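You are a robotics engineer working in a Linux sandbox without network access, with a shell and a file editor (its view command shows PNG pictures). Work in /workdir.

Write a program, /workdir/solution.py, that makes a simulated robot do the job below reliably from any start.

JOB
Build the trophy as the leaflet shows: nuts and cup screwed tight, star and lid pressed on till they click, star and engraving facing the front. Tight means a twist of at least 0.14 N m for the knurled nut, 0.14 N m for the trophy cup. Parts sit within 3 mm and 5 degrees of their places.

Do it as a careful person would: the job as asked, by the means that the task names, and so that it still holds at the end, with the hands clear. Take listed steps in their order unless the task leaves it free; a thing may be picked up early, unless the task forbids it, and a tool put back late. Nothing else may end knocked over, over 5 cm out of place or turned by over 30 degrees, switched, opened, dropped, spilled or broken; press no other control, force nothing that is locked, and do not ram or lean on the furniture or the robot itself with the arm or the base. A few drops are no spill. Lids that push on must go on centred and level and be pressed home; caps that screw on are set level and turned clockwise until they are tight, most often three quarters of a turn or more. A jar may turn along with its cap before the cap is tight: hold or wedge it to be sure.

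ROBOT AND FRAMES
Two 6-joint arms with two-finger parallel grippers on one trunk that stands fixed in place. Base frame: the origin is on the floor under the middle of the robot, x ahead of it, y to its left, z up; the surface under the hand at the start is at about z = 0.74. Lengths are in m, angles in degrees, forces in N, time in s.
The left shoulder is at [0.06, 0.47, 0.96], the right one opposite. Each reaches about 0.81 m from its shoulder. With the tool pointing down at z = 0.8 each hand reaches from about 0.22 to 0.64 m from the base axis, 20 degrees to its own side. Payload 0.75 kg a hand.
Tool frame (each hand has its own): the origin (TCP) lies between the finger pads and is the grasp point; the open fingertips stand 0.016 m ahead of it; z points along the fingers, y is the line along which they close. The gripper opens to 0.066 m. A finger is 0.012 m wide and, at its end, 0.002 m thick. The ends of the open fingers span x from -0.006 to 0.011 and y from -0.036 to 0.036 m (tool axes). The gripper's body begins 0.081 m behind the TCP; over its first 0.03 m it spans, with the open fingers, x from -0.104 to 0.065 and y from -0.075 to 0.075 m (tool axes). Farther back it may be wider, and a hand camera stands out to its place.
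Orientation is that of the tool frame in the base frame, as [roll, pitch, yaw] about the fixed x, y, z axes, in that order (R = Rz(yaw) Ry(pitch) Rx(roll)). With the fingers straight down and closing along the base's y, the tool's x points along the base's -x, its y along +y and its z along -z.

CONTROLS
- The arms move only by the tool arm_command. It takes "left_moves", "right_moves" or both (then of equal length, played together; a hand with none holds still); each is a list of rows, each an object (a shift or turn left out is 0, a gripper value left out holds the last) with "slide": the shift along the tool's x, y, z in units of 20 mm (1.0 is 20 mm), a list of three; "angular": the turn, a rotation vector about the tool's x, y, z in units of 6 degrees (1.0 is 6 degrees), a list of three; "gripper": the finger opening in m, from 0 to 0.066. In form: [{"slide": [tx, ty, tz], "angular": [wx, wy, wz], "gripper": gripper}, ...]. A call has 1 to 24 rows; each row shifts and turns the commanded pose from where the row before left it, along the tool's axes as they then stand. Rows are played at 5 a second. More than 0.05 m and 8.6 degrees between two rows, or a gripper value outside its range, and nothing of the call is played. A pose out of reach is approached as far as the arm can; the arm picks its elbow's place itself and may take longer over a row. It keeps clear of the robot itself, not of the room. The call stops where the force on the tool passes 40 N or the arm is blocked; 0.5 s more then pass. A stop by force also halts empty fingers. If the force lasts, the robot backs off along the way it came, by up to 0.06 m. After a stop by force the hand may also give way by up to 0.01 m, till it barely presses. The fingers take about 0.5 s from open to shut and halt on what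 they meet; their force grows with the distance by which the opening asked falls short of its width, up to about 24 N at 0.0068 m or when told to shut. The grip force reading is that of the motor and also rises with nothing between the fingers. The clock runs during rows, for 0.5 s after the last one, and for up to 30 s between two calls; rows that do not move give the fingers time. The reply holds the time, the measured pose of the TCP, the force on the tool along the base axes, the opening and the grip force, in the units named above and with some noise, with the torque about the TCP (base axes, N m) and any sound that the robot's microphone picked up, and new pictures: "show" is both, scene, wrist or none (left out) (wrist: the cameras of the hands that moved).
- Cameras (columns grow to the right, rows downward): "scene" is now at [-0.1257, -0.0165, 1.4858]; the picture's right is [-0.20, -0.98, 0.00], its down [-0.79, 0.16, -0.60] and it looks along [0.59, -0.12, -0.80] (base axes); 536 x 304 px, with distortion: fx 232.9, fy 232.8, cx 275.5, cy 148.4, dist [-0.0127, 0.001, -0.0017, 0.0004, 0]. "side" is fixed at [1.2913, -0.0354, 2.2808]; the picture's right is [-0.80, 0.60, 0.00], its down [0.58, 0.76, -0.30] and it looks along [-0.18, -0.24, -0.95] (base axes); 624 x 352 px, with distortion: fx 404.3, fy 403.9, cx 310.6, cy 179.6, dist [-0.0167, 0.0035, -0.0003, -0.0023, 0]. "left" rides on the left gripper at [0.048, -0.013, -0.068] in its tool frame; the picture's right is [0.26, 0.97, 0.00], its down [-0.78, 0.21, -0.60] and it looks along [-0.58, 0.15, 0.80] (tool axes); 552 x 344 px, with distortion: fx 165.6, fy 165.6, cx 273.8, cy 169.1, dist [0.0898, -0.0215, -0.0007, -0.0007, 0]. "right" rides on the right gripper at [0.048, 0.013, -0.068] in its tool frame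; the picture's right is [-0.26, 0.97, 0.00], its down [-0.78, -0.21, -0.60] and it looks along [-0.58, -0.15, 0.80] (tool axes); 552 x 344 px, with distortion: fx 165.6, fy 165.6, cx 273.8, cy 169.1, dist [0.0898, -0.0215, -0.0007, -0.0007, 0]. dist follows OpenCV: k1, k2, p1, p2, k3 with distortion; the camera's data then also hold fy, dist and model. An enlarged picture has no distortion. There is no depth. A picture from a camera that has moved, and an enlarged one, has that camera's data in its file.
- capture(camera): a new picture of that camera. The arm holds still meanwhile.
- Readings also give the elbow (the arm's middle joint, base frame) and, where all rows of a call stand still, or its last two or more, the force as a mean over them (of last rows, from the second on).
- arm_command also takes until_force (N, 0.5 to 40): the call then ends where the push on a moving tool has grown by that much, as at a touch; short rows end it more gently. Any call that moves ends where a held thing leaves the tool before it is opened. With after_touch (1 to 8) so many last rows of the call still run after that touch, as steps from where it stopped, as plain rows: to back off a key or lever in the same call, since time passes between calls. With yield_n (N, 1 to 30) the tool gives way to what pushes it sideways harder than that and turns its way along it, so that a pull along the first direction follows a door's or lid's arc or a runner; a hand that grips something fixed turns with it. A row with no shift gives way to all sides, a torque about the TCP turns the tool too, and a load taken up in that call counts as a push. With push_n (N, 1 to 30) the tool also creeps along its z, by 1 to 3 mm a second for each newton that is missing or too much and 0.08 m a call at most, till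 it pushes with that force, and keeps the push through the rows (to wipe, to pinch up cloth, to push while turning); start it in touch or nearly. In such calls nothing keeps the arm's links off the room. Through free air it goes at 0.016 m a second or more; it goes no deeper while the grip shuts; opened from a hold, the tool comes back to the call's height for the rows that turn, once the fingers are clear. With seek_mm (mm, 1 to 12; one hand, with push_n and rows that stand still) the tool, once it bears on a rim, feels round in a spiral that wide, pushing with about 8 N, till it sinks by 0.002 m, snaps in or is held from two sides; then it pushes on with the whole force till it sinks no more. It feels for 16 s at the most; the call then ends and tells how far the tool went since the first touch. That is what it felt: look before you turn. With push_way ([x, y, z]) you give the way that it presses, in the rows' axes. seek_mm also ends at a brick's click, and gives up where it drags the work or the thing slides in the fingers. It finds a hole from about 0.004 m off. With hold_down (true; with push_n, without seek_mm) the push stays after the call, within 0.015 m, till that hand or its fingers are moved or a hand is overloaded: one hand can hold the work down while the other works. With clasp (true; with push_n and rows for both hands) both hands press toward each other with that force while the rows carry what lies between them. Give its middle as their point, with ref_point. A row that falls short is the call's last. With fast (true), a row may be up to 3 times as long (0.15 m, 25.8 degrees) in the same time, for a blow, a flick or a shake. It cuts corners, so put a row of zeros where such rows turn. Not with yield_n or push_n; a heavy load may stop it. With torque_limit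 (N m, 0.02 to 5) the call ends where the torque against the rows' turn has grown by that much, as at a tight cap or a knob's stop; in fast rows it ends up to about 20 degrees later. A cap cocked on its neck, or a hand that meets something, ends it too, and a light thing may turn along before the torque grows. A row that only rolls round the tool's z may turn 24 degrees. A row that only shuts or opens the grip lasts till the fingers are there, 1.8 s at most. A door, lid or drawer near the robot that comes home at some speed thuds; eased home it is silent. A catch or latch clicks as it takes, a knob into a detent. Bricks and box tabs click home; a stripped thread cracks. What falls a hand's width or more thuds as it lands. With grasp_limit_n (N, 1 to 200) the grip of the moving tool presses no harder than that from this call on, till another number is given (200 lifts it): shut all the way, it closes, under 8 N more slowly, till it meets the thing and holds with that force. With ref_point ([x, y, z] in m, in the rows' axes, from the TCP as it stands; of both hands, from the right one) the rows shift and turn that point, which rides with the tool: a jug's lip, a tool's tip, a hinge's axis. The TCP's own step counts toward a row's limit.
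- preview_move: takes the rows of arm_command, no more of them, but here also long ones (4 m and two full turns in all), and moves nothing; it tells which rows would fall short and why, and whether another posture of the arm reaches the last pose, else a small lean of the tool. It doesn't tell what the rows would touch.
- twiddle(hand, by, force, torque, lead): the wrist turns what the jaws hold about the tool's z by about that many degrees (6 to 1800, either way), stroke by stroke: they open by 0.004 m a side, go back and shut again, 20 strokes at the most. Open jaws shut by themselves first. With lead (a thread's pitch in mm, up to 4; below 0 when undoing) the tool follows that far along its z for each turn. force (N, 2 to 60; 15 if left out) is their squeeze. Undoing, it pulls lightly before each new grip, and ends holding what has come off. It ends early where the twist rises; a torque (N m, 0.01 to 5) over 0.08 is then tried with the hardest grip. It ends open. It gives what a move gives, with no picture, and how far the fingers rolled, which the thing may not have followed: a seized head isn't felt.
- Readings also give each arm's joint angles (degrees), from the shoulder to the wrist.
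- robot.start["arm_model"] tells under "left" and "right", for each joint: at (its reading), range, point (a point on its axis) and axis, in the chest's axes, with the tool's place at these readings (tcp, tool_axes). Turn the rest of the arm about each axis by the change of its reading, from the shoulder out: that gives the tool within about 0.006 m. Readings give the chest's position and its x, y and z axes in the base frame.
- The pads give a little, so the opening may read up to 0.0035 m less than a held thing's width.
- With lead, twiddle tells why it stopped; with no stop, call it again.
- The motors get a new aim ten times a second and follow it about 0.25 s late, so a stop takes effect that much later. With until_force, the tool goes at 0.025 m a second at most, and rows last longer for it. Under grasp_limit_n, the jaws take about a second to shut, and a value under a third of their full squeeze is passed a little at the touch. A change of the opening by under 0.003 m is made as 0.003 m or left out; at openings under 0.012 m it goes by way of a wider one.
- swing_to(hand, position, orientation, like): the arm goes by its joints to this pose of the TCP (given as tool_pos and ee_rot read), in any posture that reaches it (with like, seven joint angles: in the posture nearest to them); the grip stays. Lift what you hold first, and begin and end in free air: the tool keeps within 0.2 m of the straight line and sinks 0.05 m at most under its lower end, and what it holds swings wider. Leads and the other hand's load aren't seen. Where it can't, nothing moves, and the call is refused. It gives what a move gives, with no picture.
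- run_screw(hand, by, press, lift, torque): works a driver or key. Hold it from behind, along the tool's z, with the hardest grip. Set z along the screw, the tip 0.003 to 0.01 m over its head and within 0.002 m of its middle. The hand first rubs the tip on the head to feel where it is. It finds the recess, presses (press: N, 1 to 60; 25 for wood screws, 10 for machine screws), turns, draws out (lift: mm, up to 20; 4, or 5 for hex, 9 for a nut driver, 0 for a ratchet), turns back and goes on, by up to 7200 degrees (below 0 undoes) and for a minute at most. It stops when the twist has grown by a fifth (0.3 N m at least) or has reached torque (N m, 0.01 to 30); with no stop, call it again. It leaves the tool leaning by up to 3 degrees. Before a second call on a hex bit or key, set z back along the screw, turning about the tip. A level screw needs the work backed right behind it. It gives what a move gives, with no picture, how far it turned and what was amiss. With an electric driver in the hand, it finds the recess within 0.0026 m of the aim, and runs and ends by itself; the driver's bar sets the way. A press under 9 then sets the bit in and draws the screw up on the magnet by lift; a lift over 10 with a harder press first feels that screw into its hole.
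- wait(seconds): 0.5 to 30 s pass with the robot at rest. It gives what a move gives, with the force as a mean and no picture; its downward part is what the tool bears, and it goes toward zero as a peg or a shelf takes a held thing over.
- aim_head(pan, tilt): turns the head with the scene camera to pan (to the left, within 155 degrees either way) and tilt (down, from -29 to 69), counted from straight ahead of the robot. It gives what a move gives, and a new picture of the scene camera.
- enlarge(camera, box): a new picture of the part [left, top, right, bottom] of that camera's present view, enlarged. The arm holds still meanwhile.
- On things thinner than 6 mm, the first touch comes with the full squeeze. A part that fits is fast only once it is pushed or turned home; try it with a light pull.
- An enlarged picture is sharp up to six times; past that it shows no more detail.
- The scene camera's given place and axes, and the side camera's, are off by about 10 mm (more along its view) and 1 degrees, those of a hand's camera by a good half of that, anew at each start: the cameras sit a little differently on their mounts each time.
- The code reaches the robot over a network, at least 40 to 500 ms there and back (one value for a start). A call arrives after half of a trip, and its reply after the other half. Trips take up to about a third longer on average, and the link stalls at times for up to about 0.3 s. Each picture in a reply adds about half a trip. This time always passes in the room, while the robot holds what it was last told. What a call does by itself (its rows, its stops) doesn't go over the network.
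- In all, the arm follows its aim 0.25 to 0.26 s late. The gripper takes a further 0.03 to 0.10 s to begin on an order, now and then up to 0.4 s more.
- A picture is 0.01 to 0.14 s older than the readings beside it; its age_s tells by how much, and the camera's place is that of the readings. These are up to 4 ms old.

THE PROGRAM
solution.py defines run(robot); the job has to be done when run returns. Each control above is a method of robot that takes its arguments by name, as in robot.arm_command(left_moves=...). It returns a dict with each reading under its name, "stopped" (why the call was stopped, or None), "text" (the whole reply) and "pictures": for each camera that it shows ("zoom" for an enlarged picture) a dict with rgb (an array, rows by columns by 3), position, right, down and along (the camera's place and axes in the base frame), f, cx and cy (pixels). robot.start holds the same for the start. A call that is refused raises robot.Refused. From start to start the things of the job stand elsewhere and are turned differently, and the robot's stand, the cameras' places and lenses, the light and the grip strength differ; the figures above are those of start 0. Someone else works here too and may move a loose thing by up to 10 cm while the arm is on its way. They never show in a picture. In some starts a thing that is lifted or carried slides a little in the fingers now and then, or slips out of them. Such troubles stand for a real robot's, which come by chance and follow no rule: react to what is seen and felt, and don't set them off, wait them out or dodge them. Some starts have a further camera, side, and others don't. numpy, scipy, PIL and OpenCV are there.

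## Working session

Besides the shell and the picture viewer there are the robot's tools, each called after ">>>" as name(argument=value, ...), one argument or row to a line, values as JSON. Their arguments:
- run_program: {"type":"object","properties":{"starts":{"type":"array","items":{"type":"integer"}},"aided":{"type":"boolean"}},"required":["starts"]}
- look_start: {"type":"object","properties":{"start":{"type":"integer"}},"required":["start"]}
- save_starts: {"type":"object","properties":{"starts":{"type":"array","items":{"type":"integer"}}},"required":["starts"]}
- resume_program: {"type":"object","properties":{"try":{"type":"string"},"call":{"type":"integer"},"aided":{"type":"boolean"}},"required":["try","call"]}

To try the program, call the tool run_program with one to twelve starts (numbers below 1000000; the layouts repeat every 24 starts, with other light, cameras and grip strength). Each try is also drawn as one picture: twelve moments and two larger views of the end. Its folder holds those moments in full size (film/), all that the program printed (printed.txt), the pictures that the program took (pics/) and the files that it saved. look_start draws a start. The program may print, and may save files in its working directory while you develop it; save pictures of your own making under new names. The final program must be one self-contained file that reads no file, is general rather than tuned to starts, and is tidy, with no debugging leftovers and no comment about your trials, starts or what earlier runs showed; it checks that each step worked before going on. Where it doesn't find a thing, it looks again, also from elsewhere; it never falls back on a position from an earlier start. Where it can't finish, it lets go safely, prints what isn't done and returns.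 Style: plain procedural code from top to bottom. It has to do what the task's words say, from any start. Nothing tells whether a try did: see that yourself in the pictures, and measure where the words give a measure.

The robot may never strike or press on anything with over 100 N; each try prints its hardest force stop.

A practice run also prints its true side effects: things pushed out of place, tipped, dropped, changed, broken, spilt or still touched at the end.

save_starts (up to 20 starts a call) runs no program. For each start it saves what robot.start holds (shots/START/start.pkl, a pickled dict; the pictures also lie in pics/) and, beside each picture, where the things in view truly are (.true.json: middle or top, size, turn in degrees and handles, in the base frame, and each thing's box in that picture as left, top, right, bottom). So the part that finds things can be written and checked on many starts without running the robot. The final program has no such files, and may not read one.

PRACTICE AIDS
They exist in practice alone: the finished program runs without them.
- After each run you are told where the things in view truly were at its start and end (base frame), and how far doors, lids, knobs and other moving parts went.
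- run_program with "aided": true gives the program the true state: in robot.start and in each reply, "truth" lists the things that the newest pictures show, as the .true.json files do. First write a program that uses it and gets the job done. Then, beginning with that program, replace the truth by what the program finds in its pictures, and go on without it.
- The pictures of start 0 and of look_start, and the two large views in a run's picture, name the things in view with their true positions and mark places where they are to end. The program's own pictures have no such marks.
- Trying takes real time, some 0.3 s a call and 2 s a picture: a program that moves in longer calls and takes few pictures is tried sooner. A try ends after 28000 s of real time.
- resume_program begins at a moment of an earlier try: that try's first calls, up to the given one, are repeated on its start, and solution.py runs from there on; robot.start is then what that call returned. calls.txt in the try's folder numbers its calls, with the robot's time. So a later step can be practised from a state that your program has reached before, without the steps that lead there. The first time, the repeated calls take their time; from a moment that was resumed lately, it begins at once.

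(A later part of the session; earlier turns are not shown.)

```bash
cd /workdir && cat src/h_plan.py
```

```text
# ---------------------------------------------------------------- planning
# The pads take a part at one of its holds: (point on the part, width there, how awkward it is), in millimetres.

PAD = np.array([3.5, 0, 11]) * MM
HOLDS = {'foot': [((0, 0, 7.3), 46, 0)], 'riser': [((0, 0, 7.3), 36, 0)], 'collar': [((0, 0, 7.3), 38, 0)],
         'nut': [((0, 0, 9), 24.2, 0)], 'short column': [((0, 0, 18), 25.6, 0)],
         'tall column': [((0, 0, 35), 33.2, 0), ((0, 0, 55), 33.2, 0.2)], 'cup': [((0, 0, 54), 54, 0)],
         'lid': [((0, 0, 28.5), 15.8, 0)], 'star': [((0, 0, 9.5), 25, 0)],
         'deck': [((0, 0, 38), 5, 0), ((0, 0, 58), 5, 0.3)], 'base': [((14, 0, 38.3), 5, 0)],
         'plate': [((0, y, 23), 4, abs(y) / 60) for y in (-30, -15, 0, 15, 30)]}
HEADINGS = {'star': range(18, 180, 36), 'deck': range(0, 180, 7), 'plate': (90, 270),
            'base': range(-90, 91, 6), 'foot': (0, 5), 'riser': (0, 5), 'collar': (0, 5)}
# The flats of the star's foot give it its true heading. A grip on the foot's corners is good enough to stand it up
# for a better one, and a skew grip to move it as it lies: (point, width, how awkward, skew, how rough).
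ROUGH_HOLDS = {'star': [((0, 0, 8.5), 25.6, 0, 0, 1)] + [
    ((x, 0, 6.5), width, 0.5 + skew / 45, way * skew, 2) for way in (1, -1)
    for x, width, skew in ((0, 27, 15), (0, 27, 30), (-10, 23, 45), (-11, 21, 60), (-11, 18, 75), (-11, 16, 90))]}
BACK = 0.045
LIFT = 0.030
RELAY_COST = 3.0
HARD = 4.5
BASE_SHIFTS = np.array([(0, 0), (-35, 0), (-55, 0), (-25, 40), (-25, -40), (0, 50), (0, -50)]) * MM
STROKES = (4, 7, 11, 14)
# For what is screwed on: the opening, the turn per row and the push of a quick stroke; the height over the seat from
# which the strokes are firm, their opening, the twist beyond the joints' friction that ends them, and the turn after.
SCREWS = {'nut': {'light': 20.7 * MM, 'pace': 21 * DEG, 'push': 0.0,
                  'near': 0.45 * MM, 'firm': 0.0, 'limit': 0.07, 'after': 18 * DEG},
          'cup': {'light': 49.5 * MM, 'pace': 9 * DEG, 'push': 2.0,
                  'near': 1.3 * MM, 'firm': 49.5 * MM, 'limit': 0.15, 'after': 7 * DEG}}
JOINT_RANGE = np.array([[-170, 170], [-95, 67], [26, 160], [-150, 150], [14, 122], [-172, 172]]) * DEG


def distance_field(solid, step):
    low, high = solid['corners'].min(0) - 0.03, solid['corners'].max(0) + 0.03
    grid = np.stack(np.meshgrid(*[np.arange(a, b, step) for a, b in zip(low, high)], indexing='ij'), -1)
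    gaps = [np.min([(layer @ p['planes'][:, :3].T + p['planes'][:, 3]).max(-1) for p in solid['pieces']], axis=0)
            for layer in grid]
    return {'low': low - step / 2, 'step': step, 'gaps': np.array(gaps, np.float32)}


def clearances(solid, poses, points):
    """For each pose of the solid its distance from the nearest of the points, up to 30 mm."""
    if 'field' not in solid:
        solid['field'] = distance_field(solid, (solid['radius'] + 0.03) / 60)
    field, gaps = solid['field'], np.full(len(poses), 0.03)
    for first in range(0, len(poses), 100):
        some = poses[first:first + 100]
        middles = some[:, :3, :3] @ solid['middle'] + some[:, :3, 3]
        which, near = np.nonzero(cdist(middles, points) < solid['radius'] + 0.03)
        local = np.einsum('ni,nij->nj', points[near] - some[which, :3, 3], some[which, :3, :3])
        cells = ((local - field['low']) / field['step']).astype(int).clip(0, np.array(field['gaps'].shape) - 1)
        np.minimum.at(gaps, first + which, field['gaps'][tuple(cells.T)].astype(float))
    return gaps


def heights(solid, poses):
    """For each pose of the solid the height of its lowest corner over the mat or the table."""
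    corners = poses[:, :3, :3] @ solid['corners'].T + poses[:, :3, 3:]
    on_mat = np.all(np.abs(corners[:, :2]) < MAT_HALF[:, None] + MM, axis=1)
    return (corners[:, 2] - np.where(on_mat, 0, TABLE_Z)).min(1)


def moved(poses, shifts):
    poses = poses.copy()
    poses[..., :3, 3] += shifts
    return poses


def forearms(arm, q):
    q, poses = q + arm['offsets'], np.tile(np.eye(4), (len(q), 1, 1))
    poses[:, :3, :3] = spin(2, q[:, 0]) @ spin(1, q[:, 1] + q[:, 2])
    upper = (spin(2, q[:, 0]) @ spin(1, q[:, 1] + arm['crook']))[:, :, 2]
    return arm['stand'] @ moved(poses, arm['shoulder'] + upper * arm['upper'] + poses[:, :3, 2] * arm['fore'])


def trunk_gaps(arm, tools):
    """For each pose the room between the hand and the robot's own deck and shoulder mounts."""
    tools = inverse(arm['stand']) @ tools
    x, y, z = np.moveaxis(tools[:, :3, :3] @ HAND_BODY[arm['hand']]['skin'].T + tools[:, :3, 3:], 1, 0)
    return np.minimum(np.maximum(x - 0.185, z - 0.860), np.maximum(np.hypot(x - 0.06, np.abs(y) - 0.47) - 0.12, z - 0.93)).min(1)


def hand_gaps(arm, tools, q, openings, points, slack=0.0):
    """The room that hand and forearm have to spare in each pose; the fingertips may come close to the ground."""
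    body = HAND_BODY[arm['hand']]
    fingers = {side: moved(tools, side * tools[:, :3, 1] * openings[:, None] / 2) for side in FINGERS}
    gaps = np.minimum(heights(body, tools) - 4 * MM, 3 * trunk_gaps(arm, tools)) + slack
    gaps[np.minimum(*[heights(FINGERS[side], fingers[side]) for side in FINGERS]) < 0.2 * MM - slack] = -MM
    for solid, poses, margin in [(FINGERS[side], fingers[side], 1.5 * MM) for side in FINGERS] + [
            (body, tools, 4 * MM), (FOREARM, forearms(arm, q), 8 * MM)]:
        if len(points):
            gaps[gaps > 0] = np.minimum(gaps[gaps > 0], clearances(solid, poses[gaps > 0], points) - margin + slack)
    return gaps


def joint_room(q):
    return np.minimum(q - JOINT_RANGE[:, 0], JOINT_RANGE[:, 1] - q).min(-1)


def pose_costs(arm, tools, openings, points):
    """How awkward each pose is, from 0 to 5, by its nearness to the joints' limits and to things; else infinite."""
    q, costs = joints_for(arm, tools), np.full(len(tools), np.inf)
    room = joint_room(q)
    live = room > -1.5 * DEG
    gaps = hand_gaps(arm, tools[live], q[live], openings[live], points, 0.7 * MM)
    prices = 2 * np.exp(-room[live] / (9 * DEG)) + 2.3 * np.exp(-np.abs(gaps) / (5 * MM))
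    costs[live] = np.where(gaps > 0, prices, np.inf)
    return costs


def symmetries(name):
    angles = range(0, 360, 10 if name in ROUND else 360 if name in ('plate', 'base') else 180)
    alike = [pose(R=spin(2, angle * DEG)) for angle in angles]
    if name in REVERSIBLE:
        alike += [pose(2 * SOLIDS[name]['middle'], spin(0, np.pi)) @ T for T in alike]
    return np.array(alike)


def grips_of(name):
    """The kinds of grip on a part, as poses of the tool in the part's frame, with their widths, costs and roughness."""
    holds = [hold + (0, 0, heading) for hold in HOLDS[name] for heading in HEADINGS.get(name, [0])]
    holds, kinds = holds + [hold + (0,) for hold in ROUGH_HOLDS.get(name, [])], []
    for (point, width, cost, skew, rough, heading), lean, over in product(holds, np.arange(0, 136, 4), (0, 1)):
        R = (spin(0, skew * DEG) @ spin(2, heading * DEG) @ spin(1, -lean * DEG) @ np.diag([-1, 1, -1])
             @ spin(2, over * np.pi))
        kinds.append((pose(np.array(point) * MM - R @ PAD, R), width * MM, cost + lean / 100 + 0.7 * over, rough))
    grips = dict(zip(('tools', 'widths', 'costs', 'rough'), (np.array(column) for column in zip(*kinds))))
    clear = np.ones(len(kinds), bool)
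    for side, finger in FINGERS.items():
        fingers = moved(grips['tools'], side * grips['tools'][:, :3, 1] * grips['widths'][:, None] / 2)
        clear &= clearances(finger, fingers, SOLIDS[name]['skin']) > -1.2 * MM
    return {key: column[clear] for key, column in grips.items()}


def wider(width):
    return np.minimum(width + 12 * MM, OPEN)


def backed(tools, distance=BACK):
    """The poses drawn back from a grip: upward, and also along the fingers where these lean far."""
    fingers = tools[..., :3, 2]
    share = np.clip(4 * np.linalg.norm(fingers[..., :2], axis=-1, keepdims=True) - 2.3, 0, 1)
    return moved(tools, distance * unit(UP - share * fingers))


def grip_costs(arm, name, grips, T, rise, points):
    """Costs, by kind of grip and symmetry, of coming to the part at pose T and of raising or lowering it there."""
    alike = symmetries(name)
    tools = (T @ alike[None] @ grips['tools'][:, None]).reshape(-1, 4, 4)
    widths = np.repeat(grips['widths'], len(alike))
    costs = np.repeat(np.where((grips['rough'] > 1) & (T[2, 2] > 0.7), np.inf, 0), len(alike))
    with_part = np.vstack([points, apply(T, SOLIDS[name]['skin'])]) if len(points) else points
    lifts = np.linspace(rise, 0, int(rise / 0.035) + 2)[:-1] if len(points) else [rise]
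    backs = (0, BACK, BACK / 3, 2 * BACK / 3) if len(points) else (0, BACK)
    for back, lift in [(back, 0) for back in backs] + [(0, lift) for lift in lifts]:
        live = np.isfinite(costs)
        at = moved(backed(tools[live], back), lift * UP)
        costs[live] = np.maximum(costs[live], pose_costs(arm, at, widths[live], points) if lift
                                 else pose_costs(arm, at, wider(widths[live]), with_part))
    return costs.reshape(-1, len(alike))


def goal_pose(goal):
    """Where the part is to end: upright, on its support as that was last seen."""
    return upright(goal['support']['T'] @ goal['offset'])


def goal_costs(arm, grips, goal, points):
    costs = grip_costs(arm, goal['name'], grips, goal_pose(goal), goal['entry'] + 12 * MM, points)
    costs[grips['rough'] > 0] = np.inf
    if goal['finish'] == 'screw':
        costs[:, :36] = np.max([np.roll(costs[:, :36], step, axis=1) for step in range(6)], axis=0)
        costs[:, 36:] = np.inf
    return costs


def obstacles(job, without=None):
    """Points on all that stands on the table, and along the mat's rim."""
    rim = MAT_ROWS[MAT_ROWS[:, 6] == 0, :3] - 2.5 * MM * UP
    return np.vstack([rim] + [apply(T, solid['skin']) for solid, T in bodies_of(job, without)])


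def has_room(job, arm, tool, opening, without=None):
    """Whether the hand can take the pose, if only just."""
    q, points = joints_for(arm, tool), obstacles(job, without)
    return joint_room(q) > -4 * DEG and hand_gaps(arm, tool[None], q[None], np.array([opening]), points, 2 * MM)[0] > 0


def relay_poses(job, part, points):
    """Poses on the free spots of the mat in which the part can be set down, each with a cost for its crowding."""
    name, solid = part['name'], SOLIDS[part['name']]
    rests = [np.eye(3)] if name in ROUND else [spin(2, yaw * DEG) for yaw in range(0, 180, 30)]
    if abs(part['T'][2, 2]) < 0.7:
        rests += [spin(2, yaw * DEG) @ spin(1, tilt * DEG) for tilt, _ in USUAL_RESTS.get(name, []) if tilt
                  for yaw in range(0, 180 if name in REVERSIBLE else 360, 30)]
    standing, poses = points[points[:, 2] > 0, :2], []
    for x, y, R in product(np.arange(-0.235, -0.05, 0.045), np.arange(-0.385, 0.39, 0.035), rests * (name != 'plate')):
        T = pose([x, y, 0] - R @ solid['middle'], R)
        T = shifted(T, -UP * apply(T, solid['corners'])[:, 2].min())
        outline = apply(T, solid['corners'][::3])[:, :2]
        gap = cdist(outline, standing[np.abs(standing - [x, y]).max(1) < solid['radius'] + 0.08]).min(initial=0.08)
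        if outline[:, 0].min() > 2 * MM - MAT_HALF[0] and gap > 0.018 and abs(y - job['home'][1, 3]) > 0.105 + solid['radius']:
            poses.append((T, 3 * np.exp(-gap / 0.025)))
    return poses


def best_relay(job, part, grips, takes, ends, points):
    """The set-down with which the easiest way to the ends, by one or two set-downs, begins: (cost, pose, costs).

    All spots are rated as if they were free, and only the most promising ones are then checked for room."""
    def costs_at(spot, among):
        return np.array([grip_costs(arm, part['name'], grips, spot[0], LIFT, among) for arm in job['arms']]) + spot[1]

    spots, checked, best = relay_poses(job, part, points), {}, (np.inf, None, None)
    table = np.array([costs_at(spot, points[:0]).min(2) for spot in spots])
    while len(checked) < min(len(spots), 60 if best[1] is None else 14):
        last = (table + ends).min((1, 2))
        onward = (table + last[:, None, None]).min(0) + grips['costs'] + RELAY_COST
        totals = (table + takes).min((1, 2)) + RELAY_COST + np.minimum(last, (table + onward).min((1, 2)))
        best = min([(totals[k], spots[k][0], checked[k]) for k in checked if np.isfinite(totals[k])],
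                   key=lambda option: option[0], default=(np.inf, None, None))
        totals[list(checked)] = np.inf
        if totals.min() >= best[0]:
            break
        checked[totals.argmin()] = costs_at(spots[totals.argmin()], points)
        table[totals.argmin()] = checked[totals.argmin()].min(2)
    return best


def take_costs(job, part, grips, points):
    """Costs of taking the part, by hand, kind of grip and symmetry; what is like a grip that failed costs more."""
    costs = np.array([grip_costs(arm, part['name'], grips, part['T'], LIFT, points) for arm in job['arms']])
    tools = part['T'] @ symmetries(part['name'])[None] @ grips['tools'][:, None]
    for failed in job['failures']:
        costs += 1.5 * np.exp(-np.sum(((tools - failed)[..., :3, 2:] / [0.35, 0.025]) ** 2, axis=(-2, -1)))
    return costs


def chosen_move(job, grips, cost, part, takes, goal, T, ends):
    """The hand and the grip for the move, and the way round that the part goes; None if there is no such move."""
    if not np.isfinite(cost):
        return None
    alike = symmetries(part['name'])
    hand, kind = np.unravel_index((takes.min(2) + ends.min(2) + grips['costs']).argmin(), takes.shape[:2])
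    part['T'] = part['T'] @ alike[takes[hand, kind].argmin()]
    return {'arm': job['arms'][hand], 'part': part, 'grip': grips['tools'][kind], 'width': grips['widths'][kind],
            'opening': wider(grips['widths'][kind]), 'rough': grips['rough'][kind] > 1,
            'goal': goal, 'rest': T, 'turn': alike[ends[hand, kind].argmin()], 'cost': cost}


def plan_move(job, parts, goals):
    """The first move on the easiest way to bring one of the parts to one of the goals; None if there is no way."""
    grips, options, tables = grips_of(parts[0]['name']), [], []
    for part in parts:
        points = obstacles(job, part)
        takes = take_costs(job, part, grips, points)
        ends = [np.array([goal_costs(arm, grips, goal, points) for arm in job['arms']]) for goal in goals]
        tables.append((part, points, takes, np.min(ends, axis=(0, 3)) + grips['costs']))
        options += [((takes.min(2) + end.min(2) + grips['costs']).min(), part, takes, goal, goal_pose(goal), end)
                    for goal, end in zip(goals, ends)]
    for part, points, takes, ends in tables:
        if min(option[0] for option in options) > RELAY_COST + 4:
            cost, T, end = best_relay(job, part, grips, takes.min(2) + grips['costs'], ends, points)
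            options.append((cost, part, takes, None, T, end))
    return chosen_move(job, grips, *min(options, key=lambda option: option[0]))


def plan_aside(job, part):
    """A move that sets the part down on a free spot away from where it is; None if there is no way."""
    grips, points = grips_of(part['name']), obstacles(job, part)
    takes, taken = take_costs(job, part, grips, points), apply(part['T'], SOLIDS[part['name']]['skin'])
    cost, T, end = best_relay(job, part, grips, takes.min(2) + grips['costs'], grips['costs'], np.vstack([points, taken]))
    return chosen_move(job, grips, cost, part, takes, None, T, end)


def foreseen(job, name):
    """The job as it will stand when the parts of this name have their turn."""
    parts = {id(part): dict(part) for part in job['parts']}
    for goal in job['goals'][:[goal['name'] for goal in job['goals']].index(name)]:
        if not goal['done']:
            part = next(part for part in parts.values() if part['name'] == goal['name'] and part['state'] != 'placed')
            part.update(T=goal_pose(dict(goal, support=parts[id(goal['support'])])), state='placed')
    return dict(job, parts=list(parts.values()))


def hardship(job, part, gone=(), shift=(0, 0)):
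    """The cost of the easiest grip on the part, as things stand or with some of them gone and the base shifted."""
    others = [dict(other, T=shifted(other['T'], np.r_[shift, 0])) if other is job['base'] else other
              for other in job['parts'] if all(other['T'] is not one['T'] for one in [part, *gone])]
    grips = grips_of(part['name'])
    return (take_costs(job, part, grips, obstacles(dict(job, parts=others))).min(2) + grips['costs']).min()


def neighbours(job, part):
    """The loose parts near this one that could be set aside, the nearest first."""
    others = [(np.linalg.norm((other['T'] - part['T'])[:2, 3]), k) for k, other in enumerate(job['parts'])
              if other['state'] == 'loose' and other is not part and other['name'] not in SUPPORTS]
    return [job['parts'][k] for gap, k in sorted(others) if gap < 0.2]


def run_over(job, shift):
    """The loose parts that the base would touch if it were shifted so."""
    poses = np.array([shifted(job['base']['T'], share * np.r_[shift, 0]) for share in (0.33, 0.67, 1)])
    return [part for part in job['parts'] if part['state'] == 'loose' and np.any(shift)
            and clearances(SOLIDS['base'], poses, apply(part['T'], SOLIDS[part['name']]['skin'])).min() < 7 * MM]


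def plan_clearing(job, part):
    """How to get at a part that will be hard to take at its turn: which parts to set aside first, and how far to shift
    the base while the part itself is set aside. None if there is no need or no way."""
    best = (hardship(foreseen(job, part['name']), part), None)
    near, bare = neighbours(job, part)[:3], not any(goal['move'] for goal in job['goals'])
    for shift, gone in product(BASE_SHIFTS[:None if bare else 1], [[]] + [[other] for other in near] + [near]):
        gone = gone + [other for other in run_over(job, shift) if all(other is not one for one in gone)]
        toil = 0.5 + 0.7 * len(gone) + 1.5 * np.any(shift) + 20 * abs(shift[1])
        if best[0] > max(HARD, toil + 2) and all(other is not part and other['name'] not in SUPPORTS for other in gone):
            best = min(best, (toil + hardship(job, part, gone, shift), (gone, shift)), key=lambda option: option[0])
    return best[1]


def plan_drag(job, T):
    """The hand and the grip with which the base can be dragged by its peg to pose T; None if there is none."""
    base, grips, points = job['base'], grips_of('base'), obstacles(job, job['base'])
    takes, ends = (np.array([grip_costs(arm, 'base', grips, at, 0, points) for arm in job['arms']]) for at in (base['T'], T))
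    return chosen_move(job, grips, (takes + ends).min(), base, takes, None, T, ends)


def plan_stroke(job, part):
    """The hand and the grip with which the upright part can be turned farthest clockwise; None if there is none."""
    name, points, options = part['name'], obstacles(job, part), []
    grips, alike = grips_of(name), symmetries(name)[:36]
    for arm in job['arms']:
        costs = grip_costs(arm, name, grips, part['T'], 0, points)[:, :36]
        q = joints_for(arm, part['T'] @ alike[None] @ grips['tools'][:, None])
        costs[np.abs(q - np.roll(q, 1, axis=1)).max(2) > 35 * DEG] = np.inf
        for steps in STROKES:
            worst = np.max([np.roll(costs, step, axis=1) for step in range(steps + 1)], axis=0)
            totals = worst + grips['costs'][:, None] + 30 / steps + 0.5 * arm['parked']
            kind, first = np.unravel_index(totals.argmin(), totals.shape)
            options.append({'cost': totals.min(), 'arm': arm, 'grip': alike[first] @ grips['tools'][kind],
                            'width': grips['widths'][kind], 'angle': steps * 10 * DEG})
    best = min(options, key=lambda option: option['cost'])
    return dict(best, **SCREWS[name]) if np.isfinite(best['cost']) else None


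def path_gaps(arm, path, opening, points):
    tools = np.array([tool_at(arm, q) for q in path])
    gaps = hand_gaps(arm, tools, np.array(path), np.full(len(path), opening), points)
    lowest = np.minimum(*[heights(solid, tools @ T) for solid, T in fingers_at(np.eye(4), opening)])
    if arm['held']:
        solid, poses = SOLIDS[arm['held']['name']], tools @ arm['held']['in hand']
        gaps = np.minimum(gaps, np.minimum(heights(solid, poses), clearances(solid, poses, points)))
    return np.minimum(gaps, lowest), tools[:, :3, 3]


def route(job, arm, end, opening):
    """Corners of a way of the joints to the end that keeps clear of things, raised and drawn in as needed."""
    start, points, ways = arm['q'], obstacles(job), []
    for first, second, tuck in product((0, 5, 11, 20, 32), (0, 5, 11, 20, 32), (0, 20, 45)):
        vias = [q + np.array([0, -up - tuck, 1.5 * tuck, 0, 0, 0]) * DEG for q, up in ((start, first), (end, second))]
        corners = [start] + [q for q, up in zip(vias, (first, second)) if up + tuck] + [end]
        if all(q[1] > JOINT_RANGE[1, 0] and q[2] < JOINT_RANGE[2, 1] for q in vias):
            ways.append((np.linalg.norm(np.diff(corners, axis=0) * [1, 1, 0.6, 0.3, 0.3, 0.2], axis=1).sum(), corners))
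    best = (-np.inf, None)
    for _, corners in sorted(ways, key=lambda way: way[0]):
        gaps, places = path_gaps(arm, [start] + joint_steps(arm, corners, 0.012, 4 * DEG), opening, points)
        gone = np.r_[0, np.cumsum(np.linalg.norm(np.diff(places, axis=0), axis=1))]
        wanted = np.minimum(np.minimum(gaps[0] + 0.15 * gone, gaps[-1] + 0.15 * (gone[-1] - gone)) - 2.5 * MM, 0.020)
        shortfalls = np.minimum(gaps - wanted, 0) / np.maximum(wanted, 3 * MM)
        if shortfalls.min() == 0:
            return corners
        merit = shortfalls.min() + 0.1 * shortfalls.sum()
        if merit > best[0] + 0.03 and gaps.min() >= min(gaps[0], gaps[-1], 3 * MM) - MM:
            best = (merit, corners)
    return best[1]
```

```bash
cd /workdir && cat src/j_hands.py
```

```text
# ---------------------------------------------------------------- handling

def travel(job, arm, end, opening=None):
    """Takes the arm to these joint angles by a clear way, setting the opening as it goes."""
    corners = route(job, arm, end, max(arm['width'], opening or 0))
    if corners is None:
        return False
    arm['trim'] = arm['trim'] / 2
    return follow(job, arm, eased(arm['q'], joint_steps(arm, corners, 0.036)) + [end], opening)


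def park(job, arm):
    if not arm['parked']:
        rest = pose([0.28, 0.52 * SIDE[arm['hand']], 1.05], np.diag([-1, 1, -1]))
        arm['parked'] = travel(job, arm, solve_joints(arm, rest)[0])
    return arm['parked']


def go_to(job, arm, tool, opening=None):
    """Parks the other arm and takes this one to the pose."""
    q = joints_for(arm, tool)
    return (joint_room(q) > -3 * DEG and all(park(job, other) for other in job['arms'] if other is not arm)
            and travel(job, arm, q, opening))


def check_place(job, arm, part):
    """Measures the loose part from close by, or else looks round for it; tells whether it was where it should be."""
    if locate(job, look(job, arm, [corners_of(part, 0.045)]), part):
        return True
    part['state'] = 'lost'
    take_in(job, hand_view(job, arm, corners_of(part, 0.1)), [part])
    if part['state'] == 'lost':
        job['blanks'].append((SOLIDS[part['name']], part['T']))
    return False


def approach(job, arm, part, grip, opening):
    """Comes to the part and measures it; tells whether the hand stands ready to go in."""
    for _ in range(3):
        if not (go_to(job, arm, backed(part['T'] @ grip), opening) and check_place(job, arm, part)
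                and has_room(job, arm, part['T'] @ grip, opening, part)):
            return False
        if np.linalg.norm(difference(backed(part['T'] @ grip), tool_now(arm)) * np.r_[1, 1, 1, 0.1, 0.1, 0.1]) < 0.008:
            break
    return True


def go_in(job, arm, tool):
    """Takes the open fingers from the backed pose round the part."""
    glide(job, arm, backed(tool, 12 * MM))
    settle(job, arm, backed(tool, 12 * MM), PAD, tolerance(1.2, 1.5, 1.5), 3)
    glide(job, arm, tool, 4 * MM, False)
    settle(job, arm, tool, PAD, tolerance(1.3, 1.3, 2), 3, False)


def take_hold(job, move):
    """Goes in from the backed pose and shuts the fingers on the part; backs out again if they miss it."""
    arm, part, tool = move['arm'], move['part'], move['part']['T'] @ move['grip']
    go_in(job, arm, tool)
    off = inverse(tool_now(arm) @ pose(PAD)) @ tool @ pose(PAD)
    part['width'] = set_grip(job, arm, 0)
    least, most = (8 * MM, 30 * MM) if move['rough'] else (max(move['width'] - 6 * MM, MM), move['width'] + 2 * MM)
    if not least < part['width'] < most:
        set_grip(job, arm, move['opening'])
        glide(job, arm, backed(tool))
        return False
    squared = pose(PAD + off[:3, 3] * [1, 0, 1], turn(rotvec(off[:3, :3]) * [0, 1, 0])) @ pose(-PAD)
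    part['in hand'], part['state'], arm['held'] = squared @ inverse(move['grip']), 'held', part
    return True


def pick(job, move):
    """Takes the part and lifts it; tells whether it is in the hand, where it then counts as turned the way it goes."""
    arm, part = move['arm'], move['part']
    if not approach(job, arm, part, move['grip'], move['opening']):
        return False
    if not take_hold(job, move):
        part['state'] = 'lost'
        return False
    part['in hand'] = part['in hand'] @ inverse(move['turn'])
    part['T'], move['grip'] = part['T'] @ inverse(move['turn']), move['turn'] @ move['grip']
    move['origin'] = part['T']
    glide(job, arm, shifted(tool_now(arm), LIFT * UP))
    return still_held(job, arm)


def still_held(job, arm):
    part = arm['held']
    if part and arm['width'] < min(part['width'] / 2, 5 * MM):
        arm['held'], part['state'], part['T'] = None, 'lost', tool_now(arm) @ part['in hand']
    return arm['held'] is not None


def let_go(job, arm, T, state):
    """Opens the fingers and draws the hand back from the part, which now rests at pose T."""
    part, tool = arm['held'], tool_now(arm)
    part['T'], part['state'], arm['held'] = T, state, None
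    follow(job, arm, [arm['q']], free=False)
    set_grip(job, arm, wider(part['width'] + 2 * MM))
    glide(job, arm, backed(tool))


def carry(job, arm, T):
    """Carries the held part to pose T; tells whether it got there and is still in the hand."""
    arrived = go_to(job, arm, T @ inverse(arm['held']['in hand']))
    return still_held(job, arm) and arrived


def height_over(arm, seat):
    """How far the held part is above its seat, which is a pose of the tool."""
    return -miss_at(arm, seat, arm['held']['spot'])[2]


def bear_down(job, arm, seat, force, offset=np.zeros(3)):
    """Pushes the held part straight down, at the height where it is, and steers it over the seat."""
    tool = shifted(seat, offset + height_over(arm, seat) * UP)
    steer(job, arm, tool, arm['held']['spot'], tolerance(0.7, 1.5, 1.3), False, np.r_[-force * UP, 0, 0, 0])
    return height_over(arm, seat)


def lower(job, arm, seat):
    """Lowers the held part to its seat, centres it just above and lets it bear lightly; gives the height left."""
    spot = arm['held']['spot']
    if height_over(arm, seat) > 8 * MM:
        glide(job, arm, shifted(seat, 4 * MM * UP), 5 * MM, False)
    settle(job, arm, shifted(seat, 2.5 * MM * UP), spot, tolerance(0.9, 2, 1.3), 4, False)
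    steer(job, arm, seat, spot, tolerance(0.6, 1, 1.3), False)
    return bear_down(job, arm, seat, 2) if height_over(arm, seat) > 0.7 * MM else height_over(arm, seat)


def seat_for(arm, T):
    """The pose of the tool that puts the held part at pose T; the part's lowest point is the spot to steer."""
    part = arm['held']
    corners = apply(T, SOLIDS[part['name']]['corners'])
    lowest = corners[corners[:, 2] < corners[:, 2].min() + 0.5 * MM].mean(0)
    part['spot'] = apply(part['in hand'] @ inverse(T), lowest)
    return T @ inverse(part['in hand'])


def set_down(job, arm, T):
    """Sets the held part down at pose T and looks how it has come to rest; tells whether it was set down."""
    part = arm['held']
    if not has_room(job, arm, T @ inverse(part['in hand']), arm['width']) or not carry(job, arm, shifted(T, LIFT * UP)):
        return False
    part['T'] = tool_now(arm) @ part['in hand']
    measure_held(job, arm, look(job, arm, [np.vstack([corners_of(part, 0.01), corners_of(dict(part, T=T), 0.03)])]))
    swivel = difference(tool_now(arm) @ part['in hand'], T) * [0, 0, 0, 0, 0, part['name'] not in SUPPORTS]
    T = nudged(T, swivel, apply(T, SOLIDS[part['name']]['middle']))
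    lower(job, arm, seat_for(arm, T))
    let_go(job, arm, T, 'loose')
    check_place(job, arm, part)
    return True


def haul(job, arm, tool):
    """Drags the gripped thing over the mat in short pulls, each as hard as the last one turned out to need."""
    start = tool_now(arm)
    way = (tool - start)[:3, 3]
    force, pulls = 10 * unit(way), int(np.linalg.norm(way) / 0.02) + 1
    for share in np.arange(1, pulls + 5).clip(0, pulls) / pulls:
        glide(job, arm, between(start, tool, share), 4 * MM, False, force=force)
        miss = miss_at(arm, between(start, tool, share), PAD)[:3] * [1, 1, 0]
        force = force + (0.4 * miss / MM).clip(-3, 3)
        if share == 1 and miss @ unit(way) < 2 * MM or np.linalg.norm(force) > 22:
            break


def aim_at(job, arm, goal):
    """Looks at the held part over its place; gives the pose of the tool in which the part would sit there."""
    part, support = arm['held'], goal['support']
    part['T'] = tool_now(arm) @ part['in hand']
    close = np.vstack([corners_of(part, 6 * MM), goal_pose(goal)[:3, 3] + (goal['entry'] - 0.015) * UP])
    views = look(job, arm, [np.vstack([close, corners_of(job['base'], 0.03)]), close])
    if not measure_held(job, arm, views[1:]):
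        return None
    if support is not job['base']:
        solid, others = SOLIDS[support['name']], bodies_of(job, support) + held_body(arm)
        reach, tries = (0.7 * MM, 0) if views[0]['sure'] and support['name'] == 'deck' else (2 * MM, 600)
        fit = fit_solid(views, solid, support['T'], spread([reach, reach, 0.5 * reach], 0.3 * DEG), others, tries)
        if fit['share'] < 0.5:
            return None
        support['T'] = fit['T']
    return seat_for(arm, goal_pose(goal))


def enter(job, arm, seat, entry):
    """Lowers the part from just over the mouth, a little aside each time that it lands on the rim, till it is in."""
    spot = arm['held']['spot']
    for k in range(6):
        aside = 0.9 * MM * k ** 0.5 * np.array([np.cos(2.4 * k), np.sin(2.4 * k), 0])
        if k:
            steer(job, arm, shifted(seat, aside + (entry + 3 * MM) * UP), spot, tolerance(0.6, 1.5, 1.3), False)
        settle(job, arm, shifted(seat, aside + (entry + 3 * MM) * UP), spot, tolerance(0.8, 1.5, 1.2), 4)
        for depth in np.array([1, 4, 5.5]) * MM:
            steer(job, arm, shifted(seat, aside + (entry - depth) * UP), spot, tolerance(0.6, 1.2, 1.3), False)
            if height_over(arm, seat) < entry - 2.6 * MM:
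                return True
    return False


def press(job, arm, seat):
    """Pushes harder and harder till the part clicks home."""
    for force in (8, 16, 21, 26, 30, 34):
        height = bear_down(job, arm, seat, force)
        aside = np.linalg.norm(miss_at(arm, seat, arm['held']['spot'])[:2])
        if job['latched'] or arm['stop'] or abs(arm['wrench'][2]) > 33 or aside > 4 * MM or height < -5 * MM:
            break
    if job['latched'] and not arm['stop']:
        bear_down(job, arm, seat, min(force + 3, 31))


def thread_on(job, arm, goal):
    """Brings the held part over its place and lowers it till it has entered; gives the tool's pose at the seat."""
    over = (goal['entry'] + 12 * MM) * UP
    if not carry(job, arm, shifted(goal_pose(goal), over)):
        return None
    for attempt in range(8):
        seat = aim_at(job, arm, goal)
        if not still_held(job, arm):
            return None
        if seat is None:
            follow_trophy(job, 1.2 * MM)
            seat = seat_for(arm, goal_pose(goal))
        elif not has_room(job, arm, seat, arm['width']):
            return None
        elif np.linalg.norm(miss_at(arm, seat, arm['held']['spot']) * np.r_[1, 1, 0, 0.08, 0.08, 0.08]) < 6 * MM:
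            if enter(job, arm, seat, goal['entry']):
                return seat
        if not still_held(job, arm):
            return None
        glide(job, arm, shifted(seat, over + attempt % 3 * 2 * MM * UP), 5 * MM)
    return None


def arc(arm, tool, axis, angle, pace):
    """Joint angles that take the tool clockwise round the upright axis through the point, gently at both ends."""
    speeds = np.r_[0.6, np.ones(int(angle / pace)), 0.6]
    angles = angle * np.r_[0, np.cumsum(speeds)] / speeds.sum()
    return [joints_for(arm, nudged(tool, np.r_[0, 0, 0, -turned * UP], axis)) for turned in angles]


def pushes(arm, path, point, force):
    """The joints' torques with which the point pushes down along the path."""
    return np.array([joint_slopes(arm, q, point).T @ np.r_[-force * UP, 0, 0, 0] for q in path])


def twist(job, arm, axis, angle, force, pace=7 * DEG, **options):
    """Turns the gripped part clockwise while pushing it down; tells whether the turn went to its end."""
    path = arc(arm, tool_now(arm), axis, angle, pace)[1:]
    return follow(job, arm, path, None, False, pushes(arm, path, axis, force), **options)


def swing_back(job, stroke, T, rows, angle):
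    """After these rows, which end so far round the part at pose T, opens the fingers and swings briskly back."""
    arm = stroke['arm']
    path = arc(arm, T @ stroke['grip'], T[:3, 3], angle, 21 * DEG)[::-1]
    aims, wanted, ways = aims_along(arm, path[0], eased(path[0], path[1:])[:-1])
    rows = rows + [{'gripper': min(stroke['width'] + 10 * MM, OPEN)}] + rows_to(arm, aims, 3)
    if play(job, arm, rows, fast=True):
        learn_lags(arm, wanted, ways)
    else:
        set_grip(job, arm, wider(stroke['width']))
        glide(job, arm, T @ stroke['grip'])


def quick_stroke(job, stroke, T):
    """From open fingers round the part at pose T: grips it lightly, turns it clockwise, opens and swings back."""
    arm, axis = stroke['arm'], T[:3, 3]
    path = arc(arm, T @ stroke['grip'], axis, stroke['angle'], stroke['pace'])[1:]
    aims = aims_along(arm, arm['q'], path, pushes(arm, path, axis, stroke['push']))[0]
    swing_back(job, stroke, T, [{'gripper': stroke['light']}] + rows_to(arm, aims, 3), stroke['angle'])


def firm_stroke(job, stroke, T):
    """A slow stroke that ends where the twist reaches its limit; tells whether it did.

    The stop lets the hand spring back, so a last short twist follows it."""
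    arm, tool, axis = stroke['arm'], T @ stroke['grip'], T[:3, 3]
    settle(job, arm, tool, PAD, tolerance(1.1, 1.5, 2), 2)
    set_grip(job, arm, stroke['firm'])
    twist(job, arm, axis, stroke['angle'], 2, torque_limit=stroke['limit'])
    resisted = 'torque' in arm['stop']
    if resisted:
        twist(job, arm, axis, stroke['after'], 2, 3 * DEG)
    swing_back(job, stroke, T, [], max(difference(tool, tool_now(arm))[5], 0))
    return resisted
```

```bash
cd /workdir && cat src/k_job.py
```

```text
# ---------------------------------------------------------------- the job
# The leaflet's steps: part, what it goes on, its places there (mm), how far above them it enters (mm), its finish.

STEPS = [('star', 'base', [(14, 0, 30)], 8, 'press'),
         ('foot', 'base', [(14, -56, 30), (14, 56, 30)], 107.5, 'rest'),
         ('tall column', 'base', [(14, -56, 42), (14, 56, 42)], 95.5, 'rest'),
         ('plate', 'base', [(-40.5, 0, 30)], 8, 'rest'),
         ('deck', 'base', [(14, 0, 112)], 25.5, 'rest'),
         ('nut', 'base', [(14, -56, 126), (14, 56, 126)], 11.5, 'screw'),
         ('riser', 'deck', [(0, 0, 14)], 64, 'rest'),
         ('short column', 'deck', [(0, 0, 28)], 50, 'rest'),
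         ('collar', 'deck', [(0, 0, 60)], 18, 'rest'),
         ('cup', 'deck', [(0, 0, 68)], 10.8, 'screw'),
         ('lid', 'cup', [(0, 0, 60.3)], 7.2, 'press')]


def new_job(robot):
    names = ['base'] + [name for name, _, places, _, _ in STEPS for _ in places]
    parts = [{'name': name, 'state': 'lost', 'T': None} for name in names]
    goals = [{'name': name, 'support': parts[names.index(support)], 'offset': pose(np.array(place) * MM),
              'entry': entry * MM, 'finish': finish, 'move': None, 'looks': 0, 'done': False}
             for name, support, places, entry, finish in STEPS for place in places]
    return {'robot': robot, 'arms': [new_arm(robot.start, hand) for hand in SIDE], 'parts': parts, 'base': parts[0],
            'goals': goals, 'fixtures': [], 'blanks': [], 'failures': [], 'latched': False}


def parts_that_are(job, state, name=None):
    return [part for part in job['parts'] if part['state'] == state and name in (None, part['name'])]


def survey(job):
    """Looks over the table with the head camera and notes where the loose parts are."""
    for arm in job['arms']:
        park(job, arm)
    view = survey_view(job)
    if view is None:
        return
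    if job['base']['state'] == 'lost':
        leaflet = find_leaflet(view)
        job['fixtures'] = [(leaflet, np.eye(4))] if leaflet else []
    if job['base']['state'] == 'placed':
        follow_trophy(job, 1.2 * MM)
    take_in(job, view, parts_that_are(job, 'loose') + parts_that_are(job, 'lost'))


def leaning(position, heading, lean):
    return pose(position, spin(2, heading * DEG) @ spin(1, -lean * DEG) @ np.diag([-1, 1, -1]))


def search(job, name):
    """Looks for a lost part with the head and then with the hands' cameras, over the mat and round the trophy."""
    survey(job)
    job['blanks'] = []
    for arm, (x, y, heading) in product(job['arms'], ((-0.30, 0.10, -10), (-0.16, 0.16, -60), (-0.22, 0.30, 10))):
        side = SIDE[arm['hand']]
        if not parts_that_are(job, 'loose', name) and go_to(job, arm, leaning([x, side * y, 0.2], side * heading, 10), OPEN):
            ahead = apply(tool_now(arm), list(product((-0.3, 0.05), (-0.15, 0.15), [0.2])))
            take_in(job, hand_view(job, arm, ahead), parts_that_are(job, 'lost', name))


def calibrate(job, arm):
    """Measures the hand camera's mount and the errors of the arm's readings; gives the views of the base."""
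    base, side, views = job['base'], SIDE[arm['hand']], []
    for x, y, z, heading, lean in ((-0.14, 0.15, 0.21, -35, 15), (-0.09, 0.17, 0.17, -70, 30), (-0.17, 0.10, 0.16, -10, 25)):
        if go_to(job, arm, leaning(base['T'][:3, 3] + [x, side * y, z], side * heading, lean)):
            if 'measured' not in arm and measure_mount(job, arm):
                arm['measured'] = True
            set_grip(job, arm, OPEN)
            if not views:
                look(job, arm, [corners_of(base, 0.15)],
                     [(SOLIDS[part['name']], part['T']) for part in parts_that_are(job, 'loose')])
            views += [view for view in look(job, arm, [corners_of(base, 0.06)], []) if view['sure']]
    return views if 'measured' in arm else []


def prepare(job):
    """Finds the parts, calibrates both arms and measures the base; tells whether all that worked."""
    base = job['base']
    survey(job)
    if base['state'] == 'lost':
        return False
    base['T'] = upright(shifted(base['T'], -base['T'][2, 3] * UP))
    from_head, views = base_from_head(job), [calibrate(job, arm) for arm in job['arms']]
    if not all(views):
        return False
    fit = fit_solid(views[0] + views[1], SOLIDS['base'], base['T'], on_the_level(2 * MM, DEG), bodies_of(job, base), 500)
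    if fit['share'] < 0.5:
        return False
    job['home'], base['T'], base['state'] = upright(fit['T']), upright(fit['T']), 'placed'
    if from_head is not None:
        for key in ('T', 'correction'):
            job['head'][key] = base['T'] @ inverse(upright(from_head)) @ job['head'][key]
    job['fixtures'] += [(SUPPORTS[part['name']], nearest_rest(part['name'], part['T']))
                        for part in parts_that_are(job, 'loose') if part['name'] in SUPPORTS]
    return True


def screw(job, goal):
    """Turns the part down its thread till two strokes running meet the limit of the twist; tells whether they did."""
    part = goal['move']['part']
    stroke = plan_stroke(job, part)
    if stroke is None or not go_to(job, stroke['arm'], backed(part['T'] @ stroke['grip']), wider(stroke['width'])):
        return False
    arm, resisted = stroke['arm'], 0
    heights = [height_on_place(job, hand_view(job, arm, corners_of(part, 0.02)), goal, part)]
    if heights[-1] is None:
        return False
    go_in(job, arm, part['T'] @ stroke['grip'])
    while heights[-1] is not None and resisted < 2 and len(heights) < 30:
        stalled = len(heights) > 2 and heights[-3] - heights[-1] < 0.15 * MM
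        if heights[-1] > stroke['near'] and not stalled and not resisted:
            for _ in range(int(np.clip((heights[-1] - stroke['near']) / PITCH * 2 * np.pi / stroke['angle'], 1, 6))):
                quick_stroke(job, stroke, part['T'])
            follow_trophy(job, 1.2 * MM)
        else:
            resisted = resisted + 1 if firm_stroke(job, stroke, part['T']) else 0
        heights.append(height_on_place(job, snapshot(job, arm, corners_of(part, 0.02)), goal, part))
    glide(job, arm, backed(tool_now(arm)), opening=wider(stroke['width']))
    return resisted == 2 and heights[-1] is not None and heights[-1] < 2.2 * MM


def send_home(job, goal, seat):
    """Takes the held part, which has entered, the rest of its way or into its thread, lets it go and looks at it."""
    arm, felt = goal['move']['arm'], False
    if goal['finish'] == 'screw':
        for force in (3, 4):
            bear_down(job, arm, seat, force)
        twist(job, arm, goal_pose(goal)[:3, 3], 50 * DEG, 3)
    elif goal['finish'] == 'press':
        measured = aim_at(job, arm, goal)
        seat = seat if measured is None else measured
        press(job, arm, seat)
    else:
        felt = lower(job, arm, seat) < 2 * MM
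    let_go(job, arm, shifted(goal_pose(goal), max(height_over(arm, seat), 0) * UP), 'placed')
    judge(job, goal, felt)


def judge(job, goal, felt):
    """Decides from what was felt, heard and seen whether the part is home, has to be worked on, or is gone."""
    part, latched = goal['move']['part'], goal['finish'] == 'press' and job['latched']
    height = height_on_place(job, hand_view(job, goal['move']['arm'], corners_of(part, 0.02)), goal, part)
    askew = abs(difference(part['T'], goal_pose(goal))[5]) if part['name'] == 'star' else 0
    goal['looks'] += 1
    if height is None and not felt and not latched:
        part['state'], goal['move'] = 'lost', None
    elif goal['finish'] == 'rest':
        goal['done'] = height is None or height < (4.5 if felt else 3) * MM
    elif goal['finish'] == 'press':
        goal['done'] = latched and (askew < 2.5 * DEG or goal['looks'] > 4)
    if goal['done']:
        part['T'] = seated(goal, part)


def finish(job, goal):
    """Works on a part that is on its place but not yet home."""
    move = goal['move']
    arm, part = move['arm'], move['part']
    follow_trophy(job, 1.2 * MM)
    if goal['finish'] == 'screw' and screw(job, goal):
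        goal['done'], part['T'] = True, seated(goal, part)
    elif go_to(job, arm, backed(part['T'] @ move['grip']), move['opening']):
        judge(job, goal, False)
        if goal['move'] and not goal['done'] and goal['finish'] != 'screw' and take_hold(job, move):
            send_home(job, goal, seat_for(arm, seated(goal, part) if goal['finish'] == 'rest' else goal_pose(goal)))


def put_back(job, move):
    """Sets the held part down where it was taken from, or else on a free spot."""
    arm, part, origin = move['arm'], move['part'], move['origin']
    spots = sorted(relay_poses(job, dict(part, T=origin), obstacles(job)), key=lambda spot: spot[1])
    for T in [origin] + [T @ alike for T, _ in spots for alike in symmetries(part['name'])[::3]]:
        if not arm['held'] or set_down(job, arm, T):
            break


def install(job, move):
    """Takes the held part to its place; tells whether it is there."""
    arm, part, goal = move['arm'], move['part'], move['goal']
    job['latched'] = False
    follow_trophy(job, 1.2 * MM)
    seat = thread_on(job, arm, goal)
    if seat is not None:
        goal['move'] = move
        send_home(job, goal, seat)
    elif not arm['held'] and np.linalg.norm((part['T'] - goal_pose(goal))[:2, 3]) < 0.02:
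        goal['move'], part['T'], part['state'] = move, goal_pose(goal), 'placed'
        set_grip(job, arm, move['opening'])
        judge(job, goal, False)
    return goal['move'] is not None


def carry_out(job, move):
    """Picks a part and takes it to its place or to a free spot; tells whether it did, and else surveys the table."""
    arm, tool = move['arm'], move['part']['T'] @ move['grip']
    if pick(job, move) and (install(job, move) if move['goal'] else set_down(job, arm, move['rest'])):
        return True
    if arm['held']:
        put_back(job, move)
    job['failures'].append(tool)
    survey(job)
    return False


def set_aside(job, part):
    for _ in range(3):
        move = plan_aside(job, part) if part['state'] == 'loose' else None
        if move is None or carry_out(job, move):
            break


def drag_base(job, T):
    """Drags the bare base over the mat by its peg till it stands at pose T."""
    base = job['base']
    for _ in range(3):
        move = plan_drag(job, T) if np.linalg.norm((T - base['T'])[:2, 3]) > 4 * MM else None
        if move is None or not go_to(job, move['arm'], backed(base['T'] @ move['grip']), move['opening']):
            break
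        arm = move['arm']
        look(job, arm, [corners_of(base, 0.03)])
        if take_hold(job, move):
            start = tool_now(arm)
            haul(job, arm, shifted(start, (T - base['T'])[:3, 3] * [1, 1, 0]))
            let_go(job, arm, shifted(base['T'], (tool_now(arm) - start)[:3, 3] * [1, 1, 0]), 'placed')
        park(job, arm)
        follow_trophy(job, 0)


def clear_way(job, part):
    """Makes sure that the part can be taken at its turn; tells whether anything had to be moved for that."""
    plan = plan_clearing(job, part) if part['state'] == 'loose' else None
    if plan is None:
        return False
    others, shift = plan
    for other in others:
        set_aside(job, other)
    if np.any(shift):
        drag_base(job, shifted(job['home'], np.r_[shift, 0]))
        set_aside(job, part)
        drag_base(job, job['home'])
    elif hardship(foreseen(job, part['name']), part) > HARD:
        set_aside(job, part)
    return True


def get_unstuck(job, part, attempt):
    """With no way to bring the part home: looks at it again, and then makes room round it or round the trophy."""
    if attempt == 1:
        part['state'] = 'lost'
        search(job, part['name'])
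    elif not clear_way(job, part):
        near = neighbours(job, job['base'] if np.isfinite(hardship(job, part)) else part)
        for other in [other for other in near if other is not part][:2]:
            set_aside(job, other)


def build(job, name):
    """Brings the parts of this name home; tells whether they all are."""
    goals, dead_ends = [goal for goal in job['goals'] if goal['name'] == name], 0
    for _ in range(10 + 5 * len(goals)):
        waiting = [goal for goal in goals if not goal['done']]
        begun, parts = [goal for goal in waiting if goal['move']], parts_that_are(job, 'loose', name)
        if not waiting or dead_ends > 4 or any(arm['held'] for arm in job['arms']):
            break
        move = plan_move(job, parts, waiting) if parts and not begun else None
        if move:
            carry_out(job, move)
        elif begun:
            finish(job, begun[0])
        elif not parts:
            search(job, name)
        else:
            dead_ends += 1
            get_unstuck(job, parts[0], dead_ends)
    return all(goal['done'] for goal in goals)


def run(robot):
    job = new_job(robot)
    for arm in job['arms']:
        reset_aim(job, arm)
    if any(prepare(job) for _ in range(3)):
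        for _ in range(3):
            failures = len(job['failures'])
            for part in job['parts']:
                clear_way(job, part)
            if len(job['failures']) == failures:
                break
        for name, *_ in STEPS:
            if not build(job, name):
                break
    for arm in job['arms']:
        park(job, arm)
    missing = [goal['name'] for goal in job['goals'] if not goal['done']]
    print('Not done: ' + ', '.join(missing) if missing else 'The trophy is built.')
```

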